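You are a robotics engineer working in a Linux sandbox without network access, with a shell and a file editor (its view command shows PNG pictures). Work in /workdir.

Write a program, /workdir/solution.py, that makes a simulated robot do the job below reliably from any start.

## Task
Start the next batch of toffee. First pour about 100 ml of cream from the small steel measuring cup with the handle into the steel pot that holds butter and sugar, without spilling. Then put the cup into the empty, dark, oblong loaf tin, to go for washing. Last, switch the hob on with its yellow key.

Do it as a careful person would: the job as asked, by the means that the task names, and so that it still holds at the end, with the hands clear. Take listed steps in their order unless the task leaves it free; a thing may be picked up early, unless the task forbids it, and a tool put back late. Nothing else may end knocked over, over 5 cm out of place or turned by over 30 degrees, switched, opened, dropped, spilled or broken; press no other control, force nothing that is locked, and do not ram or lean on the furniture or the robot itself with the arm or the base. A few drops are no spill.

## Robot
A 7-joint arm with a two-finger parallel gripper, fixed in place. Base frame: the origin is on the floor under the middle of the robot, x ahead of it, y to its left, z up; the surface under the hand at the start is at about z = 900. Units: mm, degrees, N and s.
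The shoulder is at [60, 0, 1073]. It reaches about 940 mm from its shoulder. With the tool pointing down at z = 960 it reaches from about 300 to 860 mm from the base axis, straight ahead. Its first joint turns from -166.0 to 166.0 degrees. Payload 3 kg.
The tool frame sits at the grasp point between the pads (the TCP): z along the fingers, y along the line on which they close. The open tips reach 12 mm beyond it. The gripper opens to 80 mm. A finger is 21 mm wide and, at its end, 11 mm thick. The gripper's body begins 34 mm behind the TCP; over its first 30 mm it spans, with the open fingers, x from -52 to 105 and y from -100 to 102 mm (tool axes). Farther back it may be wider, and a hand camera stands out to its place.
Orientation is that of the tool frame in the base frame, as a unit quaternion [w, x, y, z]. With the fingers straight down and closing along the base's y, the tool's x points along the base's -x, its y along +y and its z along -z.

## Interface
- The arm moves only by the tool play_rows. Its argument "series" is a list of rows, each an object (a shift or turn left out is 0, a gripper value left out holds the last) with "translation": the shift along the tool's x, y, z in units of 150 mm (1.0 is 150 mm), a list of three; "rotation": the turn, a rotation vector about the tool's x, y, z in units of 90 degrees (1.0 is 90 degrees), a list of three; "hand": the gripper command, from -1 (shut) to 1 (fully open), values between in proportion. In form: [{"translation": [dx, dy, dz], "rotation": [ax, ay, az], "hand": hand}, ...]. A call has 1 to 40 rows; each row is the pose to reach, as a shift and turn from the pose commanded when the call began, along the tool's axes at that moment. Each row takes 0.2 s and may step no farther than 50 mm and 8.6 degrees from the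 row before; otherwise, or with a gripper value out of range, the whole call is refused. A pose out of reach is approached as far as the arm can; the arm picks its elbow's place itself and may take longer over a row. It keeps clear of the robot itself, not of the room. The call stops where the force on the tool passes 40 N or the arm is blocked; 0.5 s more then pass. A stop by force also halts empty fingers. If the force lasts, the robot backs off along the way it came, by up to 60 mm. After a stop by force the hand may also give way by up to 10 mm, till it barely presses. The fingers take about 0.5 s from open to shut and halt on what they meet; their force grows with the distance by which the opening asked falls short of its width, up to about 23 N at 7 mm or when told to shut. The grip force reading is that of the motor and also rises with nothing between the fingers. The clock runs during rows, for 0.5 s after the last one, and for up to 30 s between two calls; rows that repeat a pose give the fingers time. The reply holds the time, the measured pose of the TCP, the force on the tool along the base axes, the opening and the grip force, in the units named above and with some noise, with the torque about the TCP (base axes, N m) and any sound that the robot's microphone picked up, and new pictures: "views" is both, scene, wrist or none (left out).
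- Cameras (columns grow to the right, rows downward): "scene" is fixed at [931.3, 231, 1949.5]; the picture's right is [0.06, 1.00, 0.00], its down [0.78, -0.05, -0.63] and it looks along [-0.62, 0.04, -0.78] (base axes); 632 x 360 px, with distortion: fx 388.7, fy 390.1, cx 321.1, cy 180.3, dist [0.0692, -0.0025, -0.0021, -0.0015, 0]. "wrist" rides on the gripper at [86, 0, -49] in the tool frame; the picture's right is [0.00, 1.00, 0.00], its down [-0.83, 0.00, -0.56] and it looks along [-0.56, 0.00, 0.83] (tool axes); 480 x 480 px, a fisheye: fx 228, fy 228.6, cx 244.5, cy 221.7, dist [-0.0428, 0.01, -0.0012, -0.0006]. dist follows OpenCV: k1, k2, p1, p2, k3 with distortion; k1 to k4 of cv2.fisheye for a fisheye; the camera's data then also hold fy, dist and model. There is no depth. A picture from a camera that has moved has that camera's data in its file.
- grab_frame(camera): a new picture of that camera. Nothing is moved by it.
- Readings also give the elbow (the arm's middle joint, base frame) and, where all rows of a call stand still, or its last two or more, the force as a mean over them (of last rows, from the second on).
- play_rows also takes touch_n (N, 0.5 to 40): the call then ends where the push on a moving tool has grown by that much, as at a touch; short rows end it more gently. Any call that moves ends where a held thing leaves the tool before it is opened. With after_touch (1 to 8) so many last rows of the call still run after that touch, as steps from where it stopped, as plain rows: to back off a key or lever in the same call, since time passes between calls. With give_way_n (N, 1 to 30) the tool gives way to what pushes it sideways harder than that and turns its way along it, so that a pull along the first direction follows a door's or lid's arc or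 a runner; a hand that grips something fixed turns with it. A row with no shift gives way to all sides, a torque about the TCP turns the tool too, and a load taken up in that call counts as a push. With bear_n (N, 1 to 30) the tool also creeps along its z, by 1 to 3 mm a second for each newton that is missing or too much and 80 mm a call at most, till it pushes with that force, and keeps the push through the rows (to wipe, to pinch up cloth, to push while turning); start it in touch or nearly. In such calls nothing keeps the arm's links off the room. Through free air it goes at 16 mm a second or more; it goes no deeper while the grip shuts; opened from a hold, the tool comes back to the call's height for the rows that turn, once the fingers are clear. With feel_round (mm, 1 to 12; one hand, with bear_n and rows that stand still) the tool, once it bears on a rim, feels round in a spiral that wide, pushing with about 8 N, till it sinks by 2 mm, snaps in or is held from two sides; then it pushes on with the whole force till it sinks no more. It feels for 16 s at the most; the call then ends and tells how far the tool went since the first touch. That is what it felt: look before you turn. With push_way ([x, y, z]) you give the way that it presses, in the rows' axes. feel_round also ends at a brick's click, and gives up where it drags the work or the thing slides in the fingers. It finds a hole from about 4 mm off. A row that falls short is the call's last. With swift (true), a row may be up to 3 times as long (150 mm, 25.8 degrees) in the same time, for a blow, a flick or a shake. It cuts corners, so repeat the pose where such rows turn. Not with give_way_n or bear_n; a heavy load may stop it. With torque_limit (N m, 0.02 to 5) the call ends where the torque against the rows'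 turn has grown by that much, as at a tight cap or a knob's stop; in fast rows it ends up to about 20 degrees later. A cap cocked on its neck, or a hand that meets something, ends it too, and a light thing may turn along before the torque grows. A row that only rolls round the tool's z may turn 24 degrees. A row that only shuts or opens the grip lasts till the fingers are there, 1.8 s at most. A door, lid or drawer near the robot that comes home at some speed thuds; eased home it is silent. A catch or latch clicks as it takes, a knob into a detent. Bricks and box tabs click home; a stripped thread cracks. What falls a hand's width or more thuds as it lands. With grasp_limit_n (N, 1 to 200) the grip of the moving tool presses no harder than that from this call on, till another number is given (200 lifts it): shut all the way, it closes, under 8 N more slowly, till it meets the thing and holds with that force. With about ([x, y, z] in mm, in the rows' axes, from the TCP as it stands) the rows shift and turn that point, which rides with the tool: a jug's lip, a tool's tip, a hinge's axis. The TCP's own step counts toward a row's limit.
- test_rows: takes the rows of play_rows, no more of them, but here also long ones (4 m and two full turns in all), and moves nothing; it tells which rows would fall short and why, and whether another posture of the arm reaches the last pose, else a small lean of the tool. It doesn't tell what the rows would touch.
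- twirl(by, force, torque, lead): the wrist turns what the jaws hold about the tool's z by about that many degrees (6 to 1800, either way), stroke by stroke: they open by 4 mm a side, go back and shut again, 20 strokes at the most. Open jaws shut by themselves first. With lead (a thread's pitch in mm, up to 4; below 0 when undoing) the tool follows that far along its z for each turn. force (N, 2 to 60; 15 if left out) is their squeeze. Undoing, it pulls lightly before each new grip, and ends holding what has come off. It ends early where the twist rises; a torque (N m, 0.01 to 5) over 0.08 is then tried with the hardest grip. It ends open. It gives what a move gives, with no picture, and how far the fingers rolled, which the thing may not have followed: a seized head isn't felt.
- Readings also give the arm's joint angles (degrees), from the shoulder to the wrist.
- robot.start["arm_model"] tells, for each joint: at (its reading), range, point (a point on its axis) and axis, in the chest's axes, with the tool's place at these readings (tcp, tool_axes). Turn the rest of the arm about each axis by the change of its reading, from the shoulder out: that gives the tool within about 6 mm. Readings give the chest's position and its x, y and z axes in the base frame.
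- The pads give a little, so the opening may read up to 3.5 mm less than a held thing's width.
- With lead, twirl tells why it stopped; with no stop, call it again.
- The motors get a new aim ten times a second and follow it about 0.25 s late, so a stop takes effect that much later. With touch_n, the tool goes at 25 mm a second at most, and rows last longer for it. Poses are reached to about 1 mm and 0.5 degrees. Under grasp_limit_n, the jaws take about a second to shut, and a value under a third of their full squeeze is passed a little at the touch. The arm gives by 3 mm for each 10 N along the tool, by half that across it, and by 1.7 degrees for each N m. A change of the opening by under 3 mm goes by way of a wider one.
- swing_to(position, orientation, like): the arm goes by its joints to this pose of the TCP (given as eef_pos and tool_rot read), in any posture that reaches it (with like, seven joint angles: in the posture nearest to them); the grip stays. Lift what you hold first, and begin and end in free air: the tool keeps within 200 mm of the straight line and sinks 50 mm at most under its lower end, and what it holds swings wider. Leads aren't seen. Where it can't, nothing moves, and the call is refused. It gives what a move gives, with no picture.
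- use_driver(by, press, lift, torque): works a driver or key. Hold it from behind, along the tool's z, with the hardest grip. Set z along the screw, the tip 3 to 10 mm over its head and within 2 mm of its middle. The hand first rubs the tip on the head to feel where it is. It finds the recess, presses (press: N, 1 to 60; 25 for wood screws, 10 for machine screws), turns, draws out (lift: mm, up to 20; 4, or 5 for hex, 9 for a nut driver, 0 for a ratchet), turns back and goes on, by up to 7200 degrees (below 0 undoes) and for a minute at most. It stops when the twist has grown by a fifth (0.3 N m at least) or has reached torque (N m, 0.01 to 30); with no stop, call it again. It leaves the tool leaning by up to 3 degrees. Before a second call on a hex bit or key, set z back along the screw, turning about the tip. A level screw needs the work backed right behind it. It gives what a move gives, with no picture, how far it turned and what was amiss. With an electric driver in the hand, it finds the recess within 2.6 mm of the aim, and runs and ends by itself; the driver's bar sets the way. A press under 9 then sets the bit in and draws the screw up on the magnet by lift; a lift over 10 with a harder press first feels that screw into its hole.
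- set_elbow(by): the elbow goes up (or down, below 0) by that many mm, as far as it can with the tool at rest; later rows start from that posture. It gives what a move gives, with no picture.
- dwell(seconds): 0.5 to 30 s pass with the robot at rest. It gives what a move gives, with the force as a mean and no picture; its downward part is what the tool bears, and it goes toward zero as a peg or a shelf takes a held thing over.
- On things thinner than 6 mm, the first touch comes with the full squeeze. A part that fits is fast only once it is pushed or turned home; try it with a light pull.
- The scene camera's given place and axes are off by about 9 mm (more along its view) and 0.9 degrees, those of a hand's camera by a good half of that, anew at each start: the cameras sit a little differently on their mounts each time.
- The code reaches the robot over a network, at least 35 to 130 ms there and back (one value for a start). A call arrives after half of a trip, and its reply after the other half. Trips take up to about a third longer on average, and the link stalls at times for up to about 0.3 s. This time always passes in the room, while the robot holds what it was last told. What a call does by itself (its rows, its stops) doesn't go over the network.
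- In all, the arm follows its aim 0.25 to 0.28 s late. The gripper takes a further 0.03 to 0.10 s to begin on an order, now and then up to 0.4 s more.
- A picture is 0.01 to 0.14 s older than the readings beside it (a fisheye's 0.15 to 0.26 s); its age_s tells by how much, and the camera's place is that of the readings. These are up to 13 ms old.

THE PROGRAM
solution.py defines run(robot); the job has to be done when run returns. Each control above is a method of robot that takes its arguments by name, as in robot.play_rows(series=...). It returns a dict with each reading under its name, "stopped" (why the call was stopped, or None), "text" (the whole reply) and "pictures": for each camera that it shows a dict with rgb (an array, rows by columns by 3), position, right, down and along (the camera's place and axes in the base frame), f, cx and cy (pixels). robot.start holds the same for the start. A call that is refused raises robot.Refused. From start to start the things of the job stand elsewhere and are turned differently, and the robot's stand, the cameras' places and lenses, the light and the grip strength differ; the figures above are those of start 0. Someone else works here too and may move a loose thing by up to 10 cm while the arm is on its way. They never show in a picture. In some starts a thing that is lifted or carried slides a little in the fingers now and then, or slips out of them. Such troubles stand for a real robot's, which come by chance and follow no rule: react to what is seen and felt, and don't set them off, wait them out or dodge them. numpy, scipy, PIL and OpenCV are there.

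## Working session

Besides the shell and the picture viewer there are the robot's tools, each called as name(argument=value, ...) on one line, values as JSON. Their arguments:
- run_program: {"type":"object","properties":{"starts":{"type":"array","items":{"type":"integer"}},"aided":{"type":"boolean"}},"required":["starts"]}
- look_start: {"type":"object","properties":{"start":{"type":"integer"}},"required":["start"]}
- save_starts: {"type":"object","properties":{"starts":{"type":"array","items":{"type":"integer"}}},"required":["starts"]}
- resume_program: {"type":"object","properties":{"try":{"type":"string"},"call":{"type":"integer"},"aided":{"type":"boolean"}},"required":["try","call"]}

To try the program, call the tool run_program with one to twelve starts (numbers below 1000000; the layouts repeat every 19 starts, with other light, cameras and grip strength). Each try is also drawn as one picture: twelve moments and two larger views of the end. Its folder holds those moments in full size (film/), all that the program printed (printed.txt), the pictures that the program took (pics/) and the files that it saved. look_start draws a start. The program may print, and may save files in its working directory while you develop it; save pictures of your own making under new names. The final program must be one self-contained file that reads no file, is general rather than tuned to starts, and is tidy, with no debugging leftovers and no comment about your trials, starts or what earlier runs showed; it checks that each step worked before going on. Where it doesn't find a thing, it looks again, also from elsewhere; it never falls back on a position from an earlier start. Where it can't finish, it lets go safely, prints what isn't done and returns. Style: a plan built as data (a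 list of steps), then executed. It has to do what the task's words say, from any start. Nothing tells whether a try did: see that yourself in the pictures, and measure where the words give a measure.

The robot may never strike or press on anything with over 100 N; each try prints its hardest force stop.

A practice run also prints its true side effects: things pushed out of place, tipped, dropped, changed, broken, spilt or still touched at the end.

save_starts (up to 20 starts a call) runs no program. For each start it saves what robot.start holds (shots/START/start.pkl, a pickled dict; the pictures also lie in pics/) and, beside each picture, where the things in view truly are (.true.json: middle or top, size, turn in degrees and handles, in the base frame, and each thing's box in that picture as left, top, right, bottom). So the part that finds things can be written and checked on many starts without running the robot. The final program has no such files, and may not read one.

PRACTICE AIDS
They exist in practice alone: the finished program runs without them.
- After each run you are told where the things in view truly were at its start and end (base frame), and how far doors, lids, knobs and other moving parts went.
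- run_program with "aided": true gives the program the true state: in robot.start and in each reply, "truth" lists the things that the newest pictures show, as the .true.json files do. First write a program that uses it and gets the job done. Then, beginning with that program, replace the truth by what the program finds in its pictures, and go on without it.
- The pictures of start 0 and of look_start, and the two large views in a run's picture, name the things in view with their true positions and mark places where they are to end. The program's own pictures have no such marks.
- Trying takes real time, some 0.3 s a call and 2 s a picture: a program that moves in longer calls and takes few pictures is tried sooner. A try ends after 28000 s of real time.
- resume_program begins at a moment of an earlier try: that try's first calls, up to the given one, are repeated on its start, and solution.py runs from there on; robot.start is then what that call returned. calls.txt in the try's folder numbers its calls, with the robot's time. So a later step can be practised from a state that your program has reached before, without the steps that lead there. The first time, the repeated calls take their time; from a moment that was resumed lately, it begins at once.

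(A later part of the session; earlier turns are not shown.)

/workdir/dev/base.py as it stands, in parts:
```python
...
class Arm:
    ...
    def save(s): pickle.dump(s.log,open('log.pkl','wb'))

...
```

```bash
cd /workdir && python3 -c "
from PIL import Image
names=['026','033','038','043']
ims=[Image.open(f'runs/034_start129/pics/{n}_wrist.png').convert('RGB') for n in names]
W=Image.new('RGB',(1440,1440))
for i,im in enumerate(ims):
    W.paste(im.resize((720,720)),((i%2)*720,(i//2)*720))
W.save('/tmp/w129.png')
"; cat src/p4_job.py
```

```text
# ---------------------------------------------------------------- the job

# Places to look from: how far the hand stands short of a target, how far above it, and how far it leans outwards.
HIGH_VIEWS = ((20, 330, 0), (90, 300, 0), (170, 280, 0))
NEAR_VIEWS = ((10, 170, 0), (80, 170, 0), (160, 170, 0))
POT_VIEWS = ((110, 200, 0), (170, 190, 0), (230, 170, 0))
LADEN_POT_VIEWS = ((-40, 170, 0), (20, 170, 0), (-110, 150, 0))
LADEN_VIEWS = ((-70, 210, 0), (0, 220, 18), (70, 230, 32), (130, 230, 36))
STRAIGHT_ON, FROM_ASIDE = (0, 30, -30, 100, -100, 150, -150), (65, -65, 125, -125)      # turns of the hand
LOOKOUTS = [turn(Z, azimuth) @ shift(440, 0, 1400) @ DOWN for azimuth in (30, 0, -30, 60)]    # close to the robot
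REGRIP_COST = 30


def bowl_grasps():
    """Ways to take the cup, as a cost and four tool poses in its frame: above, beside and round the bowl, and lifted.

    The bowl all but fills the open fingers, so they come down beside it and then run in from the side.
    """
    hand, found = hand_spheres(OPEN), []
    for yaw, pitch, side in itertools.product((130, -130, 155, -155, 180, 50, -50, 25, -25, 0), (0, 13, -13), (1, -1)):
        level = turn(Z, yaw) @ shift(z=-GRASP_DEPTH) @ DOWN
        poses = [level @ shift(x, 0, z) @ turn(Y, pitch) for x, z in ((-RUN_IN, -HOVER), (-side * RUN_IN, 0), (0, 0))]
        way = along([shift(z=40) @ poses[1], *poses[1:]], np.linspace(0, 1, 12))
        spheres = np.concatenate([carried(T, hand) for T in way])
        if clearance(cup_body(), spheres[:, :3], spheres[:, 3]) > 4:
            found.append((abs(pitch - 5) / 2 + (1 - side), [*poses, shift(z=LIFT) @ poses[2]]))
    return found


class Job:
    """What is known of the things, and the steps of the job."""

    def __init__(self, robot):
        self.arm = Arm(robot)
        self.eyes = Eyes(robot)
        self.hob = self.pot = self.tin = None
        self.held = None                    # the cup's pose in the tool frame
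        self.views = []                     # the latest pictures of the hand camera
        self.idle_hob = None                # a view of the hob before its key is pressed
        self.content = self.kept = None     # ml of cream in the cup, at first and now
        self.pressed = self.dropped = False

    # ------------------------------------------------------------ getting about and looking

    def obstacles(self):
        pot = self.hob @ shift(*POT_PLACE) if self.pot is None else self.pot
        found = furniture(self.hob) + pot_walls(pot)
        return found if self.tin is None else found + [tin_walls(self.tin)]

    def outwards(self, thing):
        """The level direction from the shoulder to a thing."""
        return turn(Z, heading(thing[:3, 3] - self.arm.kinematics.shoulder))[:3, 0]

    def load(self):
        """The spheres that cover the hand and what it holds."""
        hand = hand_spheres(self.arm.opening)
        return hand if self.held is None else np.r_[hand, carried(self.held, cup_spheres())]

    def go(self, options):
        """Travels to the best option, high over whatever may stand on the bench."""
        loose = block(self.hob, (-135, 400), (150, 900), (-100, 25))
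        speed = FREE if self.held is None else LADEN
        return self.arm.travel(options, self.obstacles(), self.load(), speed, loose)

    def view(self):
        """Takes a picture with the hand camera, and notes from it how a held cup sits in the fingers."""
        self.arm.play([self.arm.aim], views="wrist")
        picture, tool, opening = self.arm.reading["pictures"]["wrist"], self.arm.pose, self.arm.opening
        if self.held is not None:
            if not self.arm.holding:
                raise Dropped("the cup is not in the fingers")
            self.held = self.eyes.held_cup(self.eyes.view(picture, tool, opening), tool, self.held)
        self.views = [*self.views[-7:], self.eyes.view(picture, tool, opening, self.held)]
        return self.views[-1]

    def look(self, target, stands, yaws):
        """Goes where the hand camera has a point before it and takes a picture."""
        outwards = heading(target - self.arm.kinematics.shoulder)
        upright = DOWN if self.held is None else levelled(DOWN, self.held)
        options = []
        for (rank, (short, above, lean)), yaw in itertools.product(enumerate(stands), yaws):
            if not lean or self.kept < np.interp(lean + 15, TILTS, HOLDS):
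                pose = flat(*target, outwards + yaw) @ shift(-short, 0, above) @ turn(Y, -lean) @ upright
                options.append((2 * rank + abs(yaw) / 40, [pose], None))
        self.go(options)
        return self.view()

    def seek(self, name, spot, targets, stands):
        """Looks at one target after the other, from two sides if need be, until spot makes out the thing."""
        for yaws, target in itertools.product((STRAIGHT_ON, FROM_ASIDE), targets):
            with contextlib.suppress(NoWay):
                self.look(target, stands, yaws)
                pose = spot(self.views, self.hob)
                if pose is not None:
                    return pose
        raise Trouble(f"the {name} is nowhere to be seen")

    def bench_spots(self):
        return list(apply(self.hob, [(60, y, -20) for y in (500, 700, 280)]))

    def find_hob(self):
        """The hob's rough pose: from where the hand is, by the scene camera, or by a sweep close to the robot."""
        hob = self.eyes.hob(self.view())
        if hob is None:
            hob = self.eyes.hob(self.eyes.scene())
        for lookout in LOOKOUTS:
            if hob is None:
                self.arm.move([lookout], FREE)
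                hob = self.eyes.hob(self.view())
        if hob is None:
            raise Trouble("the hob is nowhere to be seen")
        self.hob = hob

    def find_pot(self):
        stands = POT_VIEWS if self.held is None else LADEN_POT_VIEWS
        self.pot = self.seek("pot", self.eyes.pot, [apply(self.hob, POT_PLACE)], stands)

    def find_tin(self):
        last_seen = [] if self.tin is None else [self.tin[:3, 3]]
        stands = HIGH_VIEWS if self.held is None else LADEN_VIEWS
        self.tin = self.seek("tin", self.eyes.tin, last_seen + self.bench_spots(), stands)

    def notice_tin(self):
        """Takes note if the last view happens to show that the tin has been moved."""
        seen = self.eyes.tin(self.views, self.hob)
        if seen is not None and gap(seen, self.tin)[0] > 15:
            self.tin = seen

    def find_cup(self):
        """The cup's pose: found from high up, then made sure of from nearby."""
        self.view()
        rough = self.eyes.bowl(self.views, self.hob)
        if rough is None:
            rough = self.seek("cup", self.eyes.bowl, self.bench_spots(), HIGH_VIEWS)
        pose = self.seek("cup", self.eyes.cup, [rough[:3, 3], *self.bench_spots()], NEAR_VIEWS)
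        self.notice_tin()
        return pose

    # ------------------------------------------------------------ the steps

    def survey(self):
        """Finds the hob, measures on it how the hand camera sits, and finds the pot and the tin."""
        self.arm.grip(OPEN)
        if self.hob is None:
            self.arm.unfold(LOOKOUTS)
        self.find_hob()
        views = []
        for stand, yaws in (((60, 320, 0), (0, 20, -20)), ((110, 180, 0), (45, 30)), ((110, 180, 0), (-45, -30))):
            views.append(self.look(self.hob[:3, 3], [stand], yaws))
            hob = self.eyes.calibrate(views, self.hob)
            if hob is None:
                raise Trouble("the hob is not where it seemed to be")
            self.hob = hob
        self.find_pot()
        self.find_tin()

    def pick_up(self):
        """Takes the cup round its bowl, unless it is held already, in the way that will let it go into the tin best."""
        if self.held is not None:
            return
        self.arm.grip(OPEN)
        for _ in range(3):
            cup, options = self.find_cup(), []
            for cost, poses in bowl_grasps():
                places = self.places_in_tin(np.linalg.inv(poses[2]))
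                options.append((cost + min([place[0] for place in places], default=REGRIP_COST), cup @ poses, poses))
            _, beside, grasp, _ = self.go(options)
            cup = self.eyes.again(BOWL, self.view(), cup, 8)
            if cup is not None:
                break
        else:
            raise Trouble("the cup does not stay where it is seen")
        beside = cup @ beside
        self.arm.move([shift(z=HOVER) @ beside, shift(z=50) @ beside], FINE)
        if self.arm.glide([beside], FINE, touch_n=3):
            raise Trouble("the fingers met something beside the cup")
        if self.arm.glide([cup @ grasp], CREEP, touch_n=6):
            self.arm.move([beside], CREEP)
            raise Trouble("the fingers did not get round the cup")
        self.held = np.linalg.inv(grasp)
        self.arm.grip(HOLD)
        if self.arm.holding:
            self.view()
        if not self.arm.holding or abs((grasp @ self.held)[:2, 3]).max() > 10:
            self.release()
            raise Trouble("the fingers are off the cup's middle")
        self.arm.move([shift(z=LIFT) @ self.arm.aim], FINE)

    def pouring_pose(self, yaw, short, tilt):
        """The tool's pose with the cup tipped away from the hand camera, its lip short of the pot's middle."""
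        upright = levelled(DOWN, self.held)
        lip = apply(upright @ self.held, (0, 0, 0)) + CUP_RADIUS * X
        T = turn(Z, yaw) @ turn(Y, tilt) @ shift(*-lip) @ upright
        load = carried(T, self.load())
        x, y, _ = self.pot[:3, 3] - short * self.outwards(self.pot) - 10 * turn(Z, yaw)[:3, 0]
        return shift(x, y, POT_Z + OVER_RIM - min(load[:, 2] - load[:, 3])) @ T

    def go_over_pot(self):
        """Brings the cup over the pot and makes sure that the pot is there. Returns the way to pour."""
        for _ in range(4):
            way = self.go([((way[1] / 20) ** 2, [self.pouring_pose(*way, tilt) for tilt in range(0, 81, 16)], way)
                           for way in itertools.product(range(0, 360, 30), (5, 30, 50, 70))])
            seen = self.eyes.again(POT, self.view(), self.pot, 150)
            if seen is None:
                self.find_pot()
            elif gap(seen, self.pot)[0] > 12:
                self.pot = seen
            else:
                return way
        raise Trouble("the pot is not seen under the cup")

    def weigh_cream(self):
        return (self.arm.rest(WEIGH_TIME) - CUP_WEIGHT) / CREAM_WEIGHT

    def tip(self, way, tilt, speed):
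        """Tips the cup about its lip to a tilt, and lets the cream settle."""
        tilts = np.linspace(tilt_of(self.arm.pose @ self.held), tilt, 6)
        self.arm.move([self.pouring_pose(*way, t) for t in tilts], speed)
        self.arm.rest(2)

    def tip_out_portion(self, way):
        """Tips the cup in stages until the portion has left it.

        What is left in the cup after a stage is told by what it can hold at its tilt, and checked by its weight.
        """
        def tilt_for(ml):
            return np.interp(ml, HOLDS[::-1], TILTS[::-1])

        keep, tilt, lag = self.content - PORTION, 0.0, 0.0
        for short in (8, 0, 0, 0):
            if self.kept < keep + 4 or tilt > TILTS[-1] - 3:
                break
            self.tip(way, np.clip(tilt_for(keep) + lag - short, tilt + 2, TILTS[-1]), (50, 6))
            weighed = self.weigh_cream()
            self.view()
            tilt = tilt_of(self.arm.pose @ self.held)
            holds = min(self.kept, np.interp(tilt, TILTS, HOLDS))
            self.kept = max(0.0, weighed + np.clip((holds - weighed) * 2 / 3, -WEIGH_ERROR, WEIGH_ERROR))
            lag = tilt - tilt_for(self.kept)

    def pour(self):
        """Weighs the cream over the pot, pours the portion, and tips the cup back whatever happens."""
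        self.pick_up()
        way = self.go_over_pot()
        self.tip(way, 0, FINE)
        if self.content is None:
            self.content = self.kept = (self.weigh_cream() + self.weigh_cream()) / 2
        if self.content < LEAST_PORTION:
            raise Hopeless(f"the cup holds only about {self.content:.0f} ml")
        try:
            self.tip_out_portion(way)
        finally:
            self.tip(way, 0, (70, 15))
        print(f"poured about {self.content - self.kept:.0f} ml of the {self.content:.0f} ml in the cup")
        if self.content - self.kept < LEAST_PORTION:
            raise Trouble("too little cream has left the cup")

    def places_in_tin(self, held):
        """Ways to stand the cup in the tin, as a cost and two tool poses: above the tin and in it.

        Where the tin is far, the hand leans towards the robot and may have to let go a little above the floor.
        """
        outwards, walls, found = self.outwards(self.tin), [tin_walls(self.tin)], []
        axis, grasp, shape = np.cross(outwards, Z), np.linalg.inv(held), cup_spheres()
        load = np.r_[shape, carried(grasp, hand_spheres(OPEN))]
        for end, x, skew in itertools.product((0, 180), (-25, -50), (0, 12, -12)):
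            level = self.tin @ turn(Z, end) @ shift(x) @ turn(Z, skew)
            for lean, drop in itertools.product(range(0, 31, 5), (0, 7, 14)):
                cup = shift(*-18 * np.sin(np.radians(lean)) * outwards) @ leaned(level, axis, lean)
                cup[2, 3] += TIN_FLOOR_Z + drop - carried(cup, shape)[:, 2].min()
                poses = [shift(z=LIFT) @ leaned(cup, axis, lean / 3) @ grasp, cup @ grasp]
                if all(map(self.arm.kinematics.in_reach, poses)):
                    spheres = carried(cup, load)
                    free = clearance(walls, spheres[:, :3], spheres[:, 3])
                    if free > LEAST_CLEARANCE:
                        found.append((lean / 2.5 + drop + 2 * max(0, 5 - free) + abs(skew) / 20, poses))
                        if not drop and free > 4:
                            break
        return found

    def put_in_tin(self):
        """Stands the cup on the tin's floor, lets go, and looks whether it is there."""
        if self.held is None and self.cup_is_in_tin():
            return
        for _ in range(6):
            self.pick_up()
            planned_for = self.held
            try:
                above, place = self.go([(cost, [above, shift(z=4) @ place], (above, place))
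                                        for cost, (above, place) in self.places_in_tin(self.held)])
            except NoWay:
                self.set_aside()
                continue
            seen = self.eyes.again(TIN, self.view(), self.tin, 8)
            if seen is None:
                self.find_tin()
                continue
            correction, self.tin = seen @ np.linalg.inv(self.tin), seen
            if max(gap(planned_for, self.held)) < 4:
                break
        else:
            raise Trouble("the cup cannot be brought over the tin")
        self.set_down(correction @ above, correction @ place)
        if not self.cup_is_in_tin():
            raise Trouble("the cup is not seen in the tin")

    def cup_is_in_tin(self):
        for yaws in (STRAIGHT_ON, FROM_ASIDE):
            with contextlib.suppress(NoWay):
                view = self.look(self.tin[:3, 3], NEAR_VIEWS, yaws)
                self.notice_tin()
                if self.eyes.cup_in_tin(view, self.tin):
                    return True
        return False

    def set_aside(self):
        """Stands the cup on a roomy spot of the bench, where it can be taken in another way."""
        options = []
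        for x, y in itertools.product((-40, 20, 80), range(200, 601, 50)):
            spot = apply(self.hob, (x, y, BENCH_Z + CUP_HEIGHT - HOB_Z))
            room = clearance(self.obstacles()[1:], spot[None], 0)
            for yaw in range(0, 360, 60) if room > 70 else ():
                T = flat(*spot, yaw) @ np.linalg.inv(self.held)
                options.append((max(0, 140 - room) / 3, [shift(z=LIFT) @ T, shift(z=6) @ T], (shift(z=LIFT) @ T, T)))
        self.set_down(*self.go(options))

    def set_down(self, above, place):
        """Lowers the cup until it touches and lets go of it."""
        self.arm.move([above], FINE)
        self.arm.glide([place, shift(z=-3) @ place], (20, 5), touch_n=2.5)
        if self.arm.pose[2, 3] > place[2, 3] + 25:
            raise Trouble("the cup met something on its way down")
        self.release()
        self.arm.move([above], FINE)

    def release(self):
        """Opens the fingers and draws them off the cup."""
        self.arm.grip(OPEN)
        self.held = None
        self.arm.move([self.arm.aim @ shift(z=-32)], CREEP)

    def pressing_poses(self):
        """Shut fingers on the yellow key, leaning away from the pot, whose handle hangs over it."""
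        key = apply(self.hob, KEY)
        corners = np.array([(x, y, 12) for x in (-9, 9) for y in (-9, 9)], float)
        poses = []
        for side, lean, roll in itertools.product((0, -20, 20), (32, 40), (0, -25, 25)):
            T = turn(Z, heading(self.hob[:3, 0]) + side) @ turn(Y, -lean) @ turn(Z, roll) @ DOWN
            tips = apply(T, corners)
            middle = np.average(tips, 0, np.exp((tips[:, 2].min() - tips[:, 2]) / 1.5))
            poses.append((abs(roll) / 30 + lean / 10, shift(*key - (*middle[:2], tips[:, 2].min())) @ T))
        return poses

    def hob_is_on(self):
        """Looks at the hob's keys and display. It is on if the figure has changed since the key was pressed."""
        self.hob = self.seek("hob", lambda views, hob: self.eyes.again(HOB, views[-1], hob, 60),
                             [self.hob[:3, 3]], NEAR_VIEWS[1:])
        if not self.pressed:
            self.idle_hob = self.views[-1]
        return self.pressed and self.eyes.display_changed(self.idle_hob, self.views[-1], self.hob)

    def switch_on(self):
        """Presses the yellow key, and again, harder, only if the display has not changed."""
        self.arm.grip(0)
        forces = [6, 10, 15]
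        while not self.hob_is_on():
            if not forces:
                raise Trouble("the key does not answer")
            press = self.go([(cost, [shift(z=60) @ T, shift(z=25) @ T], T) for cost, T in self.pressing_poses()])
            self.arm.move([shift(z=8) @ press], FINE)
            self.pressed = True
            self.arm.glide([shift(z=-6) @ press], (5, 5), touch_n=forces.pop(0))
            self.arm.move([shift(z=60) @ press], FINE)

    # ------------------------------------------------------------ when a step goes wrong

    def recover(self):
        """Gets the hand clear of things and a held cup level, as far as the arm reaches."""
        if self.held is not None and not self.arm.holding:
            self.held, self.dropped = None, True
        self.arm.aim = start = self.arm.pose
        raised = shift(z=60) @ start if start[2, 3] < POT_Z + 45 else start
        level = raised if self.held is None else levelled(raised, self.held)
        poses = itertools.takewhile(self.arm.kinematics.in_reach, along([start, raised, level], np.linspace(0, 1, 13)))
        self.arm.glide([start, *poses], FINE)

    def attempt(self, name, step):
        """Runs a step, again if it goes wrong. Returns whether it is done."""
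        for again in range(ATTEMPTS):
            try:
                if again:
                    self.recover()
                step(self)
                return True
            except (Trouble, self.arm.robot.Refused) as trouble:
                print(f"could not {name}: {trouble}")
                if isinstance(trouble, Dropped):
                    self.held, self.dropped = None, True
                if isinstance(trouble, Hopeless):
                    break
        return False

    def let_go(self):
        """Leaves the cup standing on the bench if it is still held."""
        self.recover()
        if self.held is not None:
            self.set_aside()


PLAN = [
    ("find the hob, the pot and the tin", Job.survey),
    ("pick up the cup", Job.pick_up),
    ("pour the cream into the pot", Job.pour),
    ("put the cup into the tin", Job.put_in_tin),
    ("switch the hob on", Job.switch_on),
]


def run(robot):
    job = Job(robot)
    for number, (name, step) in enumerate(PLAN):
        if not job.attempt(name, step):
            job.attempt("let go safely", Job.let_go)
            print("not done:", "; ".join(name for name, _ in PLAN[number:]))
            break
    else:
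        print("came to the end of the plan")
    if job.dropped:
        print("not done cleanly: the cup was dropped on the way, and cream may have been spilt")
```

View /tmp/w129.png

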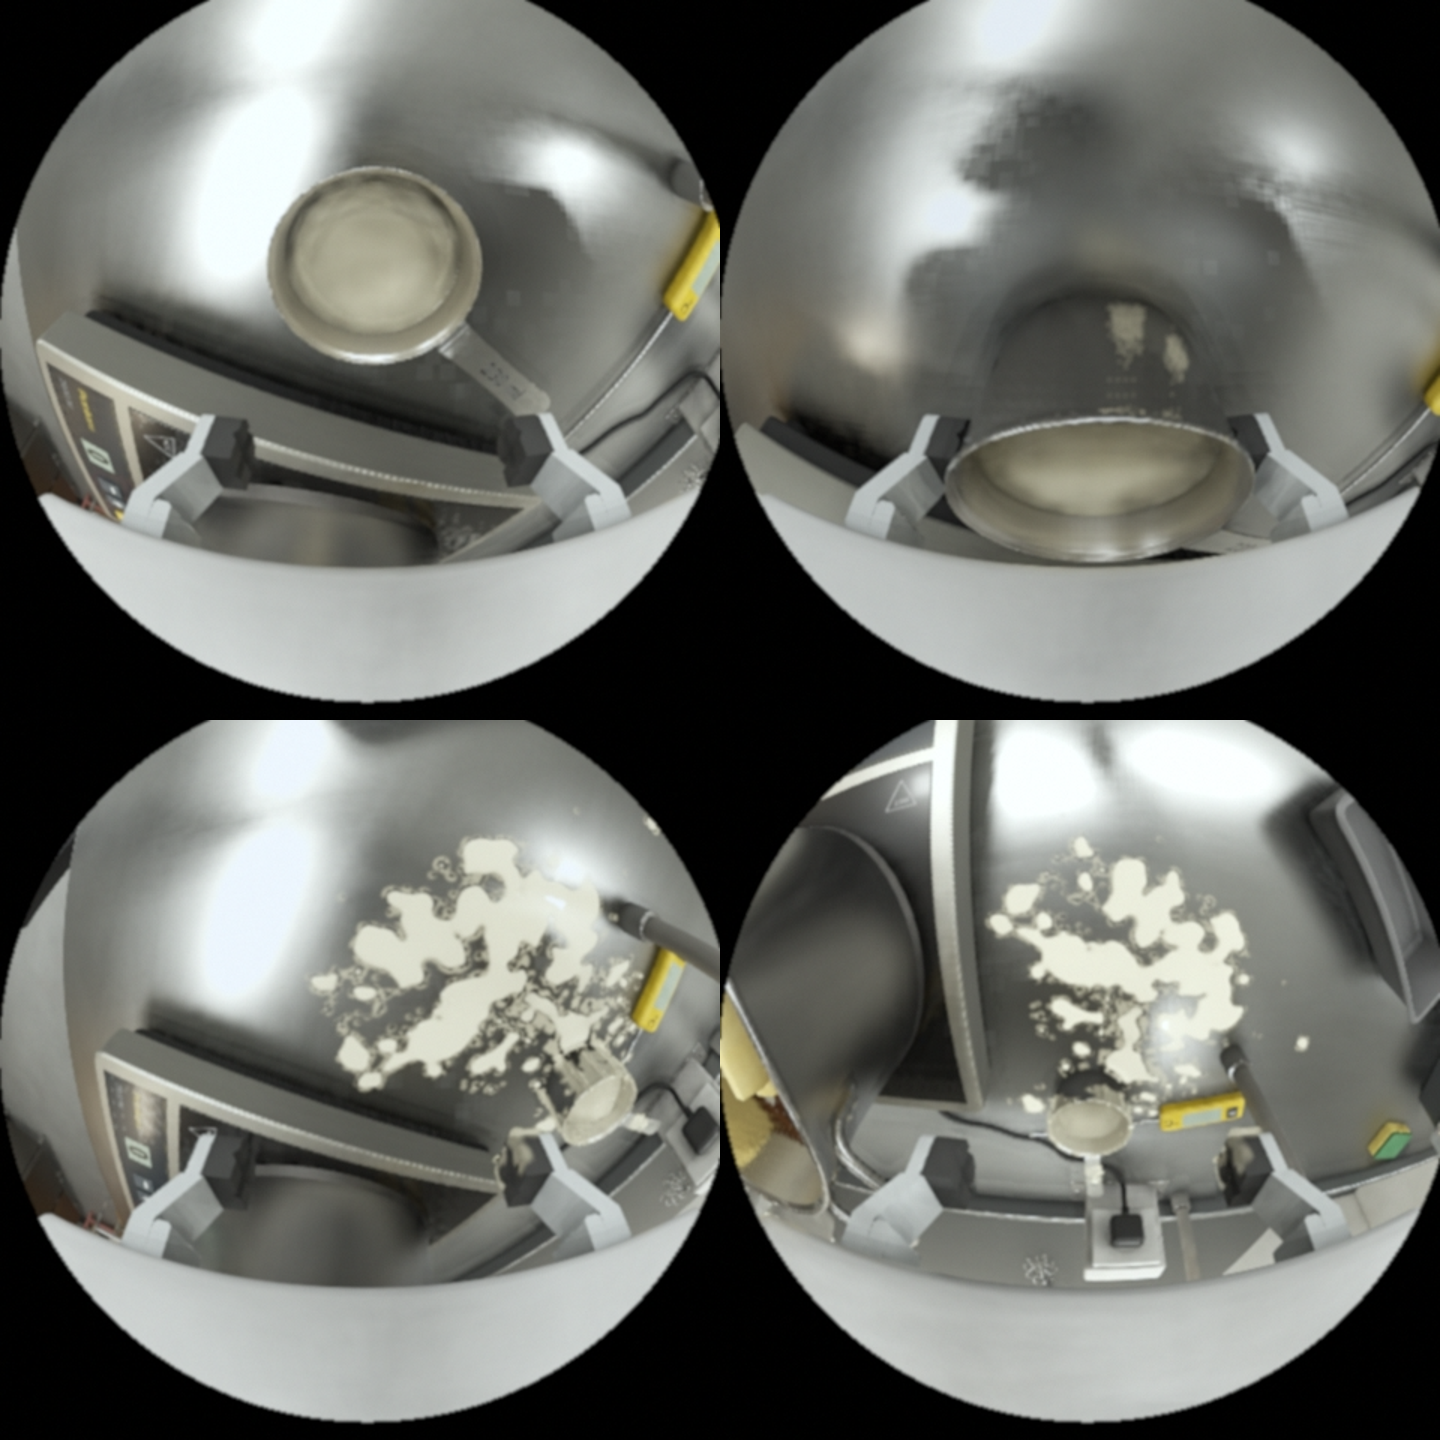

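```bash
cd /workdir; cat src/p0_head.py; ls runs | tr '\n' ' '
```

```text
"""Pours about 100 ml of cream into the pot, puts the cup into the loaf tin and switches the hob on.

Units are mm, degrees, N and s. Poses are 4 x 4 matrices in the base frame.
"""
import contextlib
import itertools

import cv2
import numpy as np
from scipy.optimize import least_squares
from scipy.spatial.transform import Rotation, Slerp

X, Y, Z = np.eye(3)

# Shapes of the things.
BENCH_Z = 900.0
CUP_RADIUS, CUP_HEIGHT, HANDLE_END = 39.3, 52.0, 126.0
TIN_OUTER, TIN_INNER, TIN_TAPER, TIN_HEIGHT = (125.0, 65.0), (118.0, 57.5), 9.5, 70.0
TIN_FLOOR_Z, HOB_Z = 904.0, 964.5
KEY = (0.0, -104.6, 0.5)                # in the hob's frame, whose origin is the middle of the row of keys
POT_RADIUS, POT_Z = 122.0, 1116.0
POT_PLACE = (181.0, 0.0, POT_Z - HOB_Z)  # the middle of the cooking zone, at the height of the rim

# Motion.
ROW_TIME, MAX_ROWS, RAMP_ROWS, LONGEST_DWELL = 0.2, 40, 3, 5.0
FREE, LADEN, FINE, CREEP = (200.0, 40.0), (110.0, 28.0), (40.0, 10.0), (15.0, 5.0)      # mm/s and degrees/s
LEAST_CLEARANCE, GOOD_CLEARANCE = 2.5, 40.0
STRAIGHT_ELBOW = 38.0
USUAL_POSTURE, POSTURE_PLAY = (0, -18, 0, 88, 0, 110, 0), (150, 35, 25, 40, 30, 35, 115)     # joint angles, elbow up

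# Grasping and pouring.
OPEN, GRASP_DEPTH, RUN_IN, HOVER, LIFT = 80.0, 16.0, 30.0, 75.0, 110.0
HOLD = 2 * CUP_RADIUS - 10              # the opening asked for a full squeeze that does not snap shut after a slip
LEAST_HOLD, LEAST_SQUEEZE = 2 * CUP_RADIUS - 6, 5.0     # the opening and the force of fingers that hold the bowl
OVER_RIM = 22.0                         # how far the cup and the hand stay above the pot
PORTION, LEAST_PORTION = 100.0, 82.0    # ml
WEIGH_TIME, WEIGH_ERROR = 20.0, 7.0     # s, and the ml by which a weighing that long may be off
CUP_WEIGHT, CREAM_WEIGHT = 0.70, 0.0098     # N, and N for each ml
TILTS, HOLDS = (28, 36, 43, 52, 62, 71, 90), (126, 97, 77, 47, 24, 13, 0)   # ml that the cup keeps at a tilt

ATTEMPTS = 3

# Seeing.
BENCH_AREA = ((-140, 400), (150, 880))     # where the cup and the tin are looked for, in the hob's frame
EDGE_FLOOR = 2.5        # a change of brightness from one pixel to the next that is more than grain
002_start0 003_start0 004_start0 004_start1 004_start3 004_start4 005_start1 006_start1 007_start1 007_start3 008_start0 008_start1 008_start3 008_start4 009_start0 009_start1 009_start3 010_start1 011_start1 012_start0 012_start11 012_start16 012_start4 012_start6 013_start2 013_start22 013_start5 013_start8 014_start22 015_start22 016_start22 017_start26 017_start28 017_start29 017_start31 017_start32 017_start33 017_start34 017_start36 017_start37 018_start39 018_start42 018_start44 018_start46 018_start49 018_start53 019_start39 019_start49 019_start50 019_start53 019_start54 019_start55 020_start100 020_start101 020_start102 020_start103 020_start104 020_start105 020_start106 020_start107 020_start108 020_start109 020_start110 020_start111 021_start101 021_start106 022_start106 023_start112 023_start113 023_start114 023_start115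 023_start116 023_start117 023_start118 023_start119 023_start120 023_start121 023_start122 023_start123 024_start115 025_start120 026_start57 026_start58 026_start60 026_start61 026_start62 026_start63 026_start73 026_start74 028_start58 033_start206 033_start255 033_start259 033_start272 033_start277 033_start291 033_start58 034_start124 034_start125 034_start126 034_start127 034_start128 034_start129 034_start130 034_start131 034_start132 034_start133 034_start134 034_start135 
```

```bash
cd /workdir && cat src/p1_motion.py; cat dev/build.sh; ls dev
```

```text
# ---------------------------------------------------------------- poses (4 x 4 matrices)

def shift(x=0.0, y=0.0, z=0.0):
    T = np.eye(4)
    T[:3, 3] = x, y, z
    return T


def turn(axis, degrees):
    T = np.eye(4)
    T[:3, :3] = Rotation.from_rotvec(np.asarray(axis, float) * np.radians(degrees)).as_matrix()
    return T


def flat(x, y, z, yaw):
    """A level frame at a point, turned about the vertical."""
    return shift(x, y, z) @ turn(Z, yaw)


def leaned(T, axis, degrees):
    """A pose turned on the spot about an axis of the base frame."""
    return shift(*T[:3, 3]) @ turn(axis, degrees) @ shift(*-T[:3, 3]) @ T


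def apply(T, points):
    return np.asarray(points, float) @ T[:3, :3].T + T[:3, 3]


def heading(vector):
    return np.degrees(np.arctan2(vector[1], vector[0]))


def wrap(degrees, period=360.0):
    return (degrees + period / 2) % period - period / 2


def gap(A, B):
    """Distance and angle between two poses."""
    cosine = (np.trace(A[:3, :3].T @ B[:3, :3]) - 1) / 2
    return np.linalg.norm(A[:3, 3] - B[:3, 3]), np.degrees(np.arccos(np.clip(cosine, -1, 1)))


def tilt_of(T):
    return np.degrees(np.arccos(np.clip(T[2, 2], -1, 1)))


def leg_times(poses, speed):
    return np.array([max(np.divide(gap(a, b), speed).max(), 1e-6) for a, b in zip(poses, poses[1:])])


def along(poses, shares, speed=(4.0, 1.0)):
    """Poses at the given shares (0 to 1) of the time it takes to run through a chain of poses."""
    knots = np.r_[0, np.cumsum(leg_times(poses, speed))]
    times = np.clip(shares, 0, 1) * knots[-1]
    poses = np.asarray(poses)
    result = np.tile(np.eye(4), (len(times), 1, 1))
    result[:, :3, :3] = Slerp(knots, Rotation.from_matrix(poses[:, :3, :3]))(times).as_matrix()
    for k in range(3):
        result[:, k, 3] = np.interp(times, knots, poses[:, k, 3])
    return result


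DOWN = turn(Y, 180)     # fingers down, hand camera towards -x


def levelled(tool, held):
    """A tool pose turned on the spot until a cup held like this is level."""
    T = tool.copy()
    T[:3, :3] = Rotation.align_vectors([Z], [(tool @ held)[:3, 2]])[0].as_matrix() @ tool[:3, :3]
    return T


# ---------------------------------------------------------------- the robot's body and the room

def hand_spheres(opening):
    """Fingers, gripper body, cameras and flange as spheres (x, y, z, radius) in the tool frame."""
    spheres = [(x, y, -46, 12) for x in (-20, 0, 20) for y in range(-90, 91, 15)]
    spheres += [(0, y, z, 32) for y in range(-72, 73, 24) for z in (-70, -95)]
    spheres += [(-38, y, z, 15) for y in (-10, 10) for z in (-52, -78)]
    spheres += [(88, 0, -55, 21), (60, 0, -78, 13), (40, 0, -95, 13)] + [(26, y, -70, 20) for y in range(-60, 61, 24)]
    spheres += [(0, 0, -130, 47), (-14, -62, -128, 27), (14, -62, -128, 27), (0, 0, -197, 50), (0, 0, -242, 50)]
    for side in (-1, 1):
        for x in (-5, 5):
            spheres += [(x, side * (opening / 2 + out), z, r) for out, z, r in ((5, 6, 6), (9, -8, 7), (19, -24, 8))]
    return np.array(spheres, float)


def cup_spheres():
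    """The cup's outline as points (x, y, z, radius) in its own frame: rim's middle, x along the handle."""
    angles = np.radians(np.arange(0, 360, 22.5))
    rings = [(CUP_RADIUS * np.cos(a), CUP_RADIUS * np.sin(a), z, 0) for a in angles for z in (0, -CUP_HEIGHT)]
    return np.array(rings + [(x, 0, -2, 9) for x in (70, 95, HANDLE_END - 9)])


def carried(T, spheres):
    return np.c_[apply(T, spheres[:, :3]), spheres[:, 3]]


class Kinematics:
    """The arm's joints, for many postures at once."""

    def __init__(self, start):
        model = start["arm_model"]
        chest = np.eye(4)
        chest[:3, :3], chest[:3, 3] = np.transpose(start["chest axes"]), start["chest position"]
        self.at = np.array(model["at"])
        self.low, self.high = np.transpose(model["range"])
        self.points = apply(chest, model["point"])
        self.axes = np.array(model["axis"]) @ chest[:3, :3].T
        self.axes /= np.linalg.norm(self.axes, axis=1, keepdims=True)
        self.cross = np.array([np.cross(np.eye(3), axis) for axis in self.axes])
        self.tool = shift(*model["tcp"])
        self.tool[:3, :3] = Rotation.from_matrix(np.transpose(model["tool_axes"])).as_matrix()
        self.tool = chest @ self.tool
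        self.shoulder = self.points[0]

    def forward(self, q):
        """Tool poses, and a point on each joint's axis with that axis."""
        T = np.tile(np.eye(4), (len(q), 1, 1))
        points, axes = np.empty((2, len(q), 7, 3))
        for j, angle in enumerate(np.radians(q - self.at).T[:, :, None, None]):
            points[:, j] = T[:, :3, :3] @ self.points[j] + T[:, :3, 3]
            axes[:, j] = T[:, :3, :3] @ self.axes[j]
            R = np.eye(3) + np.sin(angle) * self.cross[j] + (1 - np.cos(angle)) * (self.cross[j] @ self.cross[j])
            T[:, :3, 3] = points[:, j]
            T[:, :3, :3] = T[:, :3, :3] @ R
            T[:, :3, 3] -= T[:, :3, :3] @ self.points[j]
        return T @ self.tool, points, axes

    def solve(self, q, targets, rounds=4):
        """The postures that reach the targets with the least joint motion, and how far they miss."""
        low = np.maximum(self.low, [-999, -999, -999, STRAIGHT_ELBOW, -999, -999, -999])
        for step in range(rounds + 1):
            T, points, axes = self.forward(q)
            twist = Rotation.from_matrix(targets[:, :3, :3] @ T[:, :3, :3].transpose(0, 2, 1)).as_rotvec()
            error = np.c_[targets[:, :3, 3] - T[:, :3, 3], 200 * twist]
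            if step == rounds:
                return q, np.linalg.norm(error, axis=1)
            J = np.concatenate([np.cross(axes, T[:, None, :3, 3] - points), 200 * axes], 2)
            for _ in range(2):
                change = (J @ np.linalg.solve(J.transpose(0, 2, 1) @ J + 30 * np.eye(6), error[..., None]))[..., 0]
                J = J * ~(((q <= low) & (change < 0)) | ((q >= self.high) & (change > 0)))[..., None]
            change = np.degrees(change)
            q = np.clip(q + change / np.maximum(1, abs(change).max(1, keepdims=True) / 15), low, self.high)

    def follow(self, q, paths):
        """Postures and misses along paths (path, step, 4, 4) that all begin at the posture q."""
        postures, misses = [], []
        q = np.tile(q, (len(paths), 1))
        for targets in paths.transpose(1, 0, 2, 3):
            q, miss = self.solve(q, targets)
            postures.append(q)
            misses.append(miss)
        return np.stack(postures, 1), np.stack(misses, 1)

    def spheres(self, q, hand):
        """Middles and radii of the spheres that cover the arm and what is given for the hand."""
        T, points, axes = self.forward(q)
        forearm = np.array([(260, 0, 58), (215, 0, 58), (170, 45, 50), (120, 80, 38), (70, 90, 38), (0, 72, 55),
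                            (0, -8, 52)], float)
        middles = [points[:, None, 5] - forearm[:, :1] * axes[:, None, 4] + forearm[:, 1:2] * axes[:, None, 5],
                   points[:, None, 3] + np.array([[-55], [55]]) * axes[:, None, 3],
                   hand[:, :3] @ T[:, :3, :3].transpose(0, 2, 1) + T[:, None, :3, 3]]
        return np.concatenate(middles, 1), np.r_[forearm[:, 2], 62, 62, hand[:, 3]]

    def in_reach(self, T):
        """Whether the wrist can lie within the stretched arm's length for a tool pose."""
        towards = self.shoulder - apply(T, (0, 0, -207))
        axial = towards @ T[:3, 2]
        return np.hypot(np.linalg.norm(towards - axial * T[:3, 2]) - 88, axial) < 714


def corner_distance(a, b):
    """Signed distance to the region where both signed distances, at right angles, are negative."""
    return np.hypot(np.maximum(a, 0), np.maximum(b, 0)) + np.minimum(np.maximum(a, b), 0)


def block(frame, xs, ys, zs, rounding=0.0):
    """Distance function of an upright block in a level frame; rounding takes off its upright edges."""
    back = np.linalg.inv(frame)
    middle, half = np.mean([xs, ys, zs], 1), np.ptp([xs, ys, zs], axis=1) / 2

    def distance(points):
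        p = abs(apply(back, points) - middle) - half
        return corner_distance(corner_distance(p[..., 0] + rounding, p[..., 1] + rounding) - rounding, p[..., 2])
    return distance


def column(frame, x, y, radius, zs):
    return block(frame, (x - radius, x + radius), (y - radius, y + radius), zs, radius)


def tin_walls(tin):
    """Distance function of the loaf tin's tapering walls."""
    back = np.linalg.inv(tin)

    def distance(points):
        p = apply(back, points)
        x, y, taper = abs(p[..., 0]), abs(p[..., 1]), np.clip(-p[..., 2] / TIN_HEIGHT, 0, 1) * TIN_TAPER
        outside = corner_distance(x - TIN_OUTER[0], y - TIN_OUTER[1])
        inside = np.minimum(TIN_INNER[0] - x, TIN_INNER[1] - y) - taper
        return corner_distance(np.maximum(outside, inside), p[..., 2])
    return distance


def cup_body():
    """The bowl, a little slimmer than it is, and the handle, in the cup's frame."""
    return [column(np.eye(4), 0, 0, CUP_RADIUS - 5, (-CUP_HEIGHT, 0)),
            block(np.eye(4), (0, HANDLE_END), (-10, 10), (-4, 0))]


def pot_walls(pot):
    """The pot and its handles, which lie along x."""
    return [column(pot, 0, 0, POT_RADIUS + 1, (-200, 0)), block(pot, (-186, 186), (-56, 56), (-18, 2), 25)]


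def furniture(hob):
    """What stands fixed round the hob, in the hob's frame: x to the back of the bench, y to its left."""
    level = hob @ shift(z=-hob[2, 3])
    return [block(level, (-135, 600), (-2000, 2000), (0, BENCH_Z)),             # bench
            block(level, (-38, 332), (-148, 148), (0, HOB_Z)),                  # hob
            column(level, 301, 388, 20, (0, 1700)),                             # post of the shelves
            block(level, (280, 700), (-2000, 408), (1280, 2000)),               # shelves
            block(level, (-25, 260), (-430, -210), (0, 980)),                   # scale
            block(level, (125, 400), (825, 1400), (0, 1000))]                   # filled tins


def clearance(obstacles, middles, radii):
    return (np.min([distance(middles) for distance in obstacles], 0) - radii).min(-1)


# ---------------------------------------------------------------- moving

class Trouble(Exception):
    """A step did not work."""


class NoWay(Trouble):
    """The arm cannot get to any of the poses that would do."""


class Hopeless(Trouble):
    """Trying again would not help."""


class BrokenOff(Trouble):
    """A call to the robot did not run to its end."""


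class Dropped(Trouble):
    """What the fingers held has left them."""


class Arm:
    """Runs chains of tool poses on the robot and finds ways that keep clear of obstacles."""

    def __init__(self, robot):
        self.robot = robot
        self.kinematics = Kinematics(robot.start)
        self.reading = robot.start
        self.aim = self.pose

    @property
    def pose(self):
        w, x, y, z = self.reading["tool_rot"]
        T = shift(*self.reading["eef_pos"])
        T[:3, :3] = Rotation.from_quat([x, y, z, w]).as_matrix()
        return T

    @property
    def joints(self):
        return np.array(self.reading["joint angles"])

    @property
    def opening(self):
        return self.reading["opening"]

    @property
    def holding(self):
        return self.opening > LEAST_HOLD and self.reading["gripper_force"] > LEAST_SQUEEZE

    def call(self, control, **arguments):
        """One call to the robot. If it is refused or broken off, the readings are taken anew."""
        try:
            self.reading = control(**arguments)
        except self.robot.Refused as refusal:
            self.reading = self.robot.dwell(seconds=0.5)
            self.aim = self.pose
            raise BrokenOff(refusal) from None

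    def play(self, poses, opening=None, **options):
        """One call, a row for each pose. Returns why it was stopped, or None."""
        rows = []
        for step in np.linalg.inv(self.aim) @ np.asarray(poses):
            rows.append({"translation": (step[:3, 3] / 150).tolist(),
                         "rotation": (Rotation.from_matrix(step[:3, :3]).as_rotvec(degrees=True) / 90).tolist()})
            if opening is not None:
                rows[-1]["hand"] = opening / 40 - 1
        self.call(self.robot.play_rows, series=rows, **options)
        stopped = self.reading["stopped"]
        distance, angle = gap(poses[-1], self.pose)
        if not stopped and (distance > 12 or angle > 4):
            stopped = "the arm fell short"
        self.aim = self.pose if stopped else poses[-1]
        if stopped and "left the tool" in stopped:
            raise Dropped("the cup slipped out of the fingers")
        return stopped

    def glide(self, poses, speed, **options):
        """Runs through poses with a soft start and stop. Returns why it was stopped, or None."""
        chain = [self.aim, *poses]
        count = int(np.ceil(leg_times(chain, speed).sum() / ROW_TIME)) + RAMP_ROWS
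        calls = int(np.ceil(count / (MAX_ROWS - RAMP_ROWS - 1)))
        count = int(np.ceil((count - RAMP_ROWS) / calls)) + RAMP_ROWS
        pace = np.minimum(np.minimum(np.arange(1, count + 1), np.arange(count, 0, -1)), RAMP_ROWS + 1)
        for call in range(calls):
            rows = along(chain, (call + np.cumsum(pace) / pace.sum()) / calls, speed)
            stopped = self.play([*rows, rows[-1]], **options)
            if stopped:
                return stopped
        return None

    def move(self, poses, speed, **options):
        stopped = self.glide(poses, speed, **options)
        if stopped:
            raise Trouble(stopped)

    def unfold(self, poses):
        """Unless the arm is in its usual posture, swings it into that, at the nearest of the poses that it can."""
        for T in sorted(poses, key=lambda T: gap(self.pose, T)[0]):
            if (abs(self.joints - USUAL_POSTURE) > POSTURE_PLAY).any():
                x, y, z, w = Rotation.from_matrix(T[:3, :3]).as_quat().tolist()
                with contextlib.suppress(BrokenOff):
                    self.call(self.robot.swing_to, position=T[:3, 3].tolist(), orientation=[w, x, y, z],
                              like=[float(heading(T[:3, 3])), *USUAL_POSTURE[1:]])
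                self.aim = self.pose

    def grip(self, opening):
        self.play([self.aim] * 4, opening)

    def rest(self, seconds):
        """Stands still and returns the mean weight that the tool bears."""
        count, weights = int(np.ceil(seconds / LONGEST_DWELL)), []
        for _ in range(count + ATTEMPTS):
            with contextlib.suppress(BrokenOff):
                self.call(self.robot.dwell, seconds=seconds / count)
                weights.append(-self.reading["mean force"][2])
            if len(weights) == count:
                return np.mean(weights)
        raise BrokenOff("the robot gives no weight")

    def routes(self, goal):
        """Ways to a goal, each as legs: up, across (turning either way round, straight or bowed inwards), down."""
        start = self.aim
        (x0, y0, z0), (x1, y1, z1) = start[:3, 3], goal[:3, 3]
        x, y, z, w = Rotation.from_matrix(goal[:3, :3] @ start[:3, :3].T).as_quat()
        yaw = wrap(2 * np.degrees(np.arctan2(z, w)))
        inwards = self.kinematics.shoulder[:2] - [(x0 + x1) / 2, (y0 + y1) / 2]
        top = max(z0, z1)
        heights = {(z0, z1), (top, top), (z0, z0) if z0 > z1 else (z0, top), (max(top, 1200), max(top, 1200))}
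        for swing in [yaw] + [yaw - np.sign(yaw) * 360] * bool(abs(yaw) > 25):
            halfway = along([turn(Z, swing / 2) @ start, turn(Z, -swing / 2) @ goal], [0.5])[0]
            for h0, h1 in heights:
                for bow in (0, 0.25):
                    middle = halfway.copy()
                    middle[:3, 3] = *(np.array([x0 + x1, y0 + y1]) / 2 + bow * inwards), max(h0, h1)
                    if not bow:
                        middle[2, 3] = (h0 + h1) / 2
                    yield [[shift(z=h0 - z0) @ start], [middle, shift(z=h1 - z1) @ goal], [goal]]

    def rate(self, options, obstacles, hand, way_only):
        """Of options (cost, poses, label), the cheapest that the arm can get to and run through: cost, label, legs."""
        trials, paths = [], []
        for cost, poses, label in options:
            work = along([poses[0], *poses], np.linspace(0, 1, 16)[1:])
            for legs in self.routes(poses[0]):
                chain = [self.aim] + [pose for leg in legs for pose in leg]
                if all(gap(self.aim, T)[0] < 1 or self.kinematics.in_reach(T) for T in chain):
                    trials.append((cost + leg_times(chain, (100, 30)).sum(), label, legs))
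                    paths.append(np.concatenate([along(chain, np.linspace(0, 1, 40)), work]))
        best = (np.inf, None, None)
        if not trials:
            return best
        q, miss = self.kinematics.follow(self.joints, np.array(paths))
        slack = np.minimum(q - self.kinematics.low, self.kinematics.high - q).min(2)
        strain = (3 * np.clip(1 - slack / 12, 0, 1).mean(1) + 6 * np.clip(1 - slack[:, 39:] / 12, 0, 1).max(1)
                  + abs(q[:, 39:, 2]).max(1) / 20 + np.clip(abs(np.diff(q, axis=1)).max((1, 2)) - 15, 0, None) / 2)
        costs = np.array([trial[0] for trial in trials]) + strain
        for k in np.argsort(costs):
            if costs[k] < best[0] and miss[k, :39].max() < 2.5 + miss[k, 0] and miss[k, 39:].max() < 2.5:
                middles, radii = self.kinematics.spheres(q[k], hand)
                free = clearance(obstacles, middles, radii)
                free[:40] = np.minimum(free[:40], clearance([way_only], middles[:40], radii))
                tight = np.clip(1 - free / GOOD_CLEARANCE, 0, None) ** 2
                cost = costs[k] + 3 * tight[1:39].sum() + 25 * tight[40:].max() + 3 * max(0, 6 - free[1:].min()) ** 2
                if free[1:].min() > min(LEAST_CLEARANCE, free[0] - 1) and cost < best[0]:
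                    best = (cost, *trials[k][1:])
                    self.rated = getattr(self, 'rated', {}); self.rated[cost] = (q[k], free)  # DEV
        return best

    def travel(self, options, obstacles, hand, speed, way_only):
        """Goes to the first pose of the best of options (cost, poses, label) and returns its label.

        The obstacle way_only counts on the way to that pose alone.
        """
        options = sorted((option for option in options if all(map(self.kinematics.in_reach, option[1]))),
                         key=lambda option: option[0])
        best = (np.inf, None, None)
        for first in range(0, len(options), 8):
            if options[first][0] + 15 < best[0]:
                rated = self.rate(options[first:first + 8], obstacles, hand, way_only)
                best = min(best, rated, key=lambda choice: choice[0])
        if best[2] is None:
            raise NoWay("the arm finds no clear way")
        self.forecast = self.rated[best[0]]  # DEV
        for leg in best[2]:
            if max(gap(self.aim, leg[-1])) > 0.2:
                self.move(leg, speed)
        return best[1]
#!/bin/bash
cd /workdir
if [ "$1" = shadow ]; then cat src/p0_head.py src/p1_motion.py src/p3_vision.py src/p4_job.py dev/spy0.py dev/shadow.py > solution.py
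else cat src/p0_head.py src/p1_motion.py src/p3_vision.py src/p4_job.py | grep -v "# DEV" > solution.py; fi
python3 -c "import ast;ast.parse(open('/workdir/solution.py').read())"; wc -l solution.py
aid1.py
base.py
breaks.py
build.sh
cal0.npy
cam.py
data.py
e1.py
e2.py
e3.py
e4.py
e5.py
fake.py
fakeall.sh
heldset.py
inject.py
mix.py
mk.sh
mont.py
postures.py
shadow.py
showlog.py
solution_v1.py
solution_v2.py
solution_v3.py
solution_v4.py
spy.py
spy0.py
stub.py
t1.py
t10.py
t11.py
t12.py
t2.py
t20.py
t21.py
t22.py
t3.py
t30.py
t31.py
t4.py
t5.py
t6.py
t7.py
t8.py
t9.py
vt.py
```

```bash
cd /workdir && for s in 124 125 126 127 128 130 131 132 133 134 135; do echo $s $(ls runs/034_start$s/pics | grep wrist.png | tail -8 | tr '\n' ' '); done
python3 - <<'E'
from PIL import Image, ImageDraw
import glob
starts=[124,125,126,127,128,130,131,132,133,134,135]
for part,ss in enumerate((starts[:4],starts[4:8],starts[8:])):
    W=Image.new('RGB',(400*4,400*len(ss)))
    for r,s in enumerate(ss):
        fs=sorted(glob.glob(f'runs/034_start{s}/pics/*_wrist.png'))
        for c,f in enumerate([fs[-5],fs[-3],fs[-2],fs[-1]]):
            im=Image.open(f).convert('RGB').resize((400,400))
            ImageDraw.Draw(im).text((4,4),f'{s} {f[-13:-10]}',fill=(255,255,0))
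            W.paste(im,(c*400,r*400))
    W.save(f'/tmp/end{part}.png')
E
```

```text
124 033_wrist.png 040_wrist.png 069_wrist.png 078_wrist.png 086_wrist.png 095_wrist.png 098_wrist.png 105_wrist.png
125 031_wrist.png 036_wrist.png 065_wrist.png 075_wrist.png 082_wrist.png 091_wrist.png 094_wrist.png 101_wrist.png
126 077_wrist.png 087_wrist.png 096_wrist.png 098_wrist.png 101_wrist.png 109_wrist.png 113_wrist.png 120_wrist.png
127 035_wrist.png 064_wrist.png 074_wrist.png 082_wrist.png 085_wrist.png 094_wrist.png 098_wrist.png 105_wrist.png
128 032_wrist.png 039_wrist.png 067_wrist.png 077_wrist.png 085_wrist.png 093_wrist.png 097_wrist.png 104_wrist.png
130 033_wrist.png 040_wrist.png 069_wrist.png 078_wrist.png 085_wrist.png 094_wrist.png 097_wrist.png 104_wrist.png
131 031_wrist.png 038_wrist.png 067_wrist.png 076_wrist.png 083_wrist.png 091_wrist.png 095_wrist.png 102_wrist.png
132 039_wrist.png 067_wrist.png 077_wrist.png 084_wrist.png 089_wrist.png 098_wrist.png 101_wrist.png 108_wrist.png
133 032_wrist.png 039_wrist.png 068_wrist.png 077_wrist.png 085_wrist.png 093_wrist.png 097_wrist.png 104_wrist.png
134 071_wrist.png 080_wrist.png 089_wrist.png 096_wrist.png 099_wrist.png 108_wrist.png 111_wrist.png 119_wrist.png
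135 031_wrist.png 038_wrist.png 067_wrist.png 076_wrist.png 082_wrist.png 090_wrist.png 094_wrist.png 101_wrist.png
```

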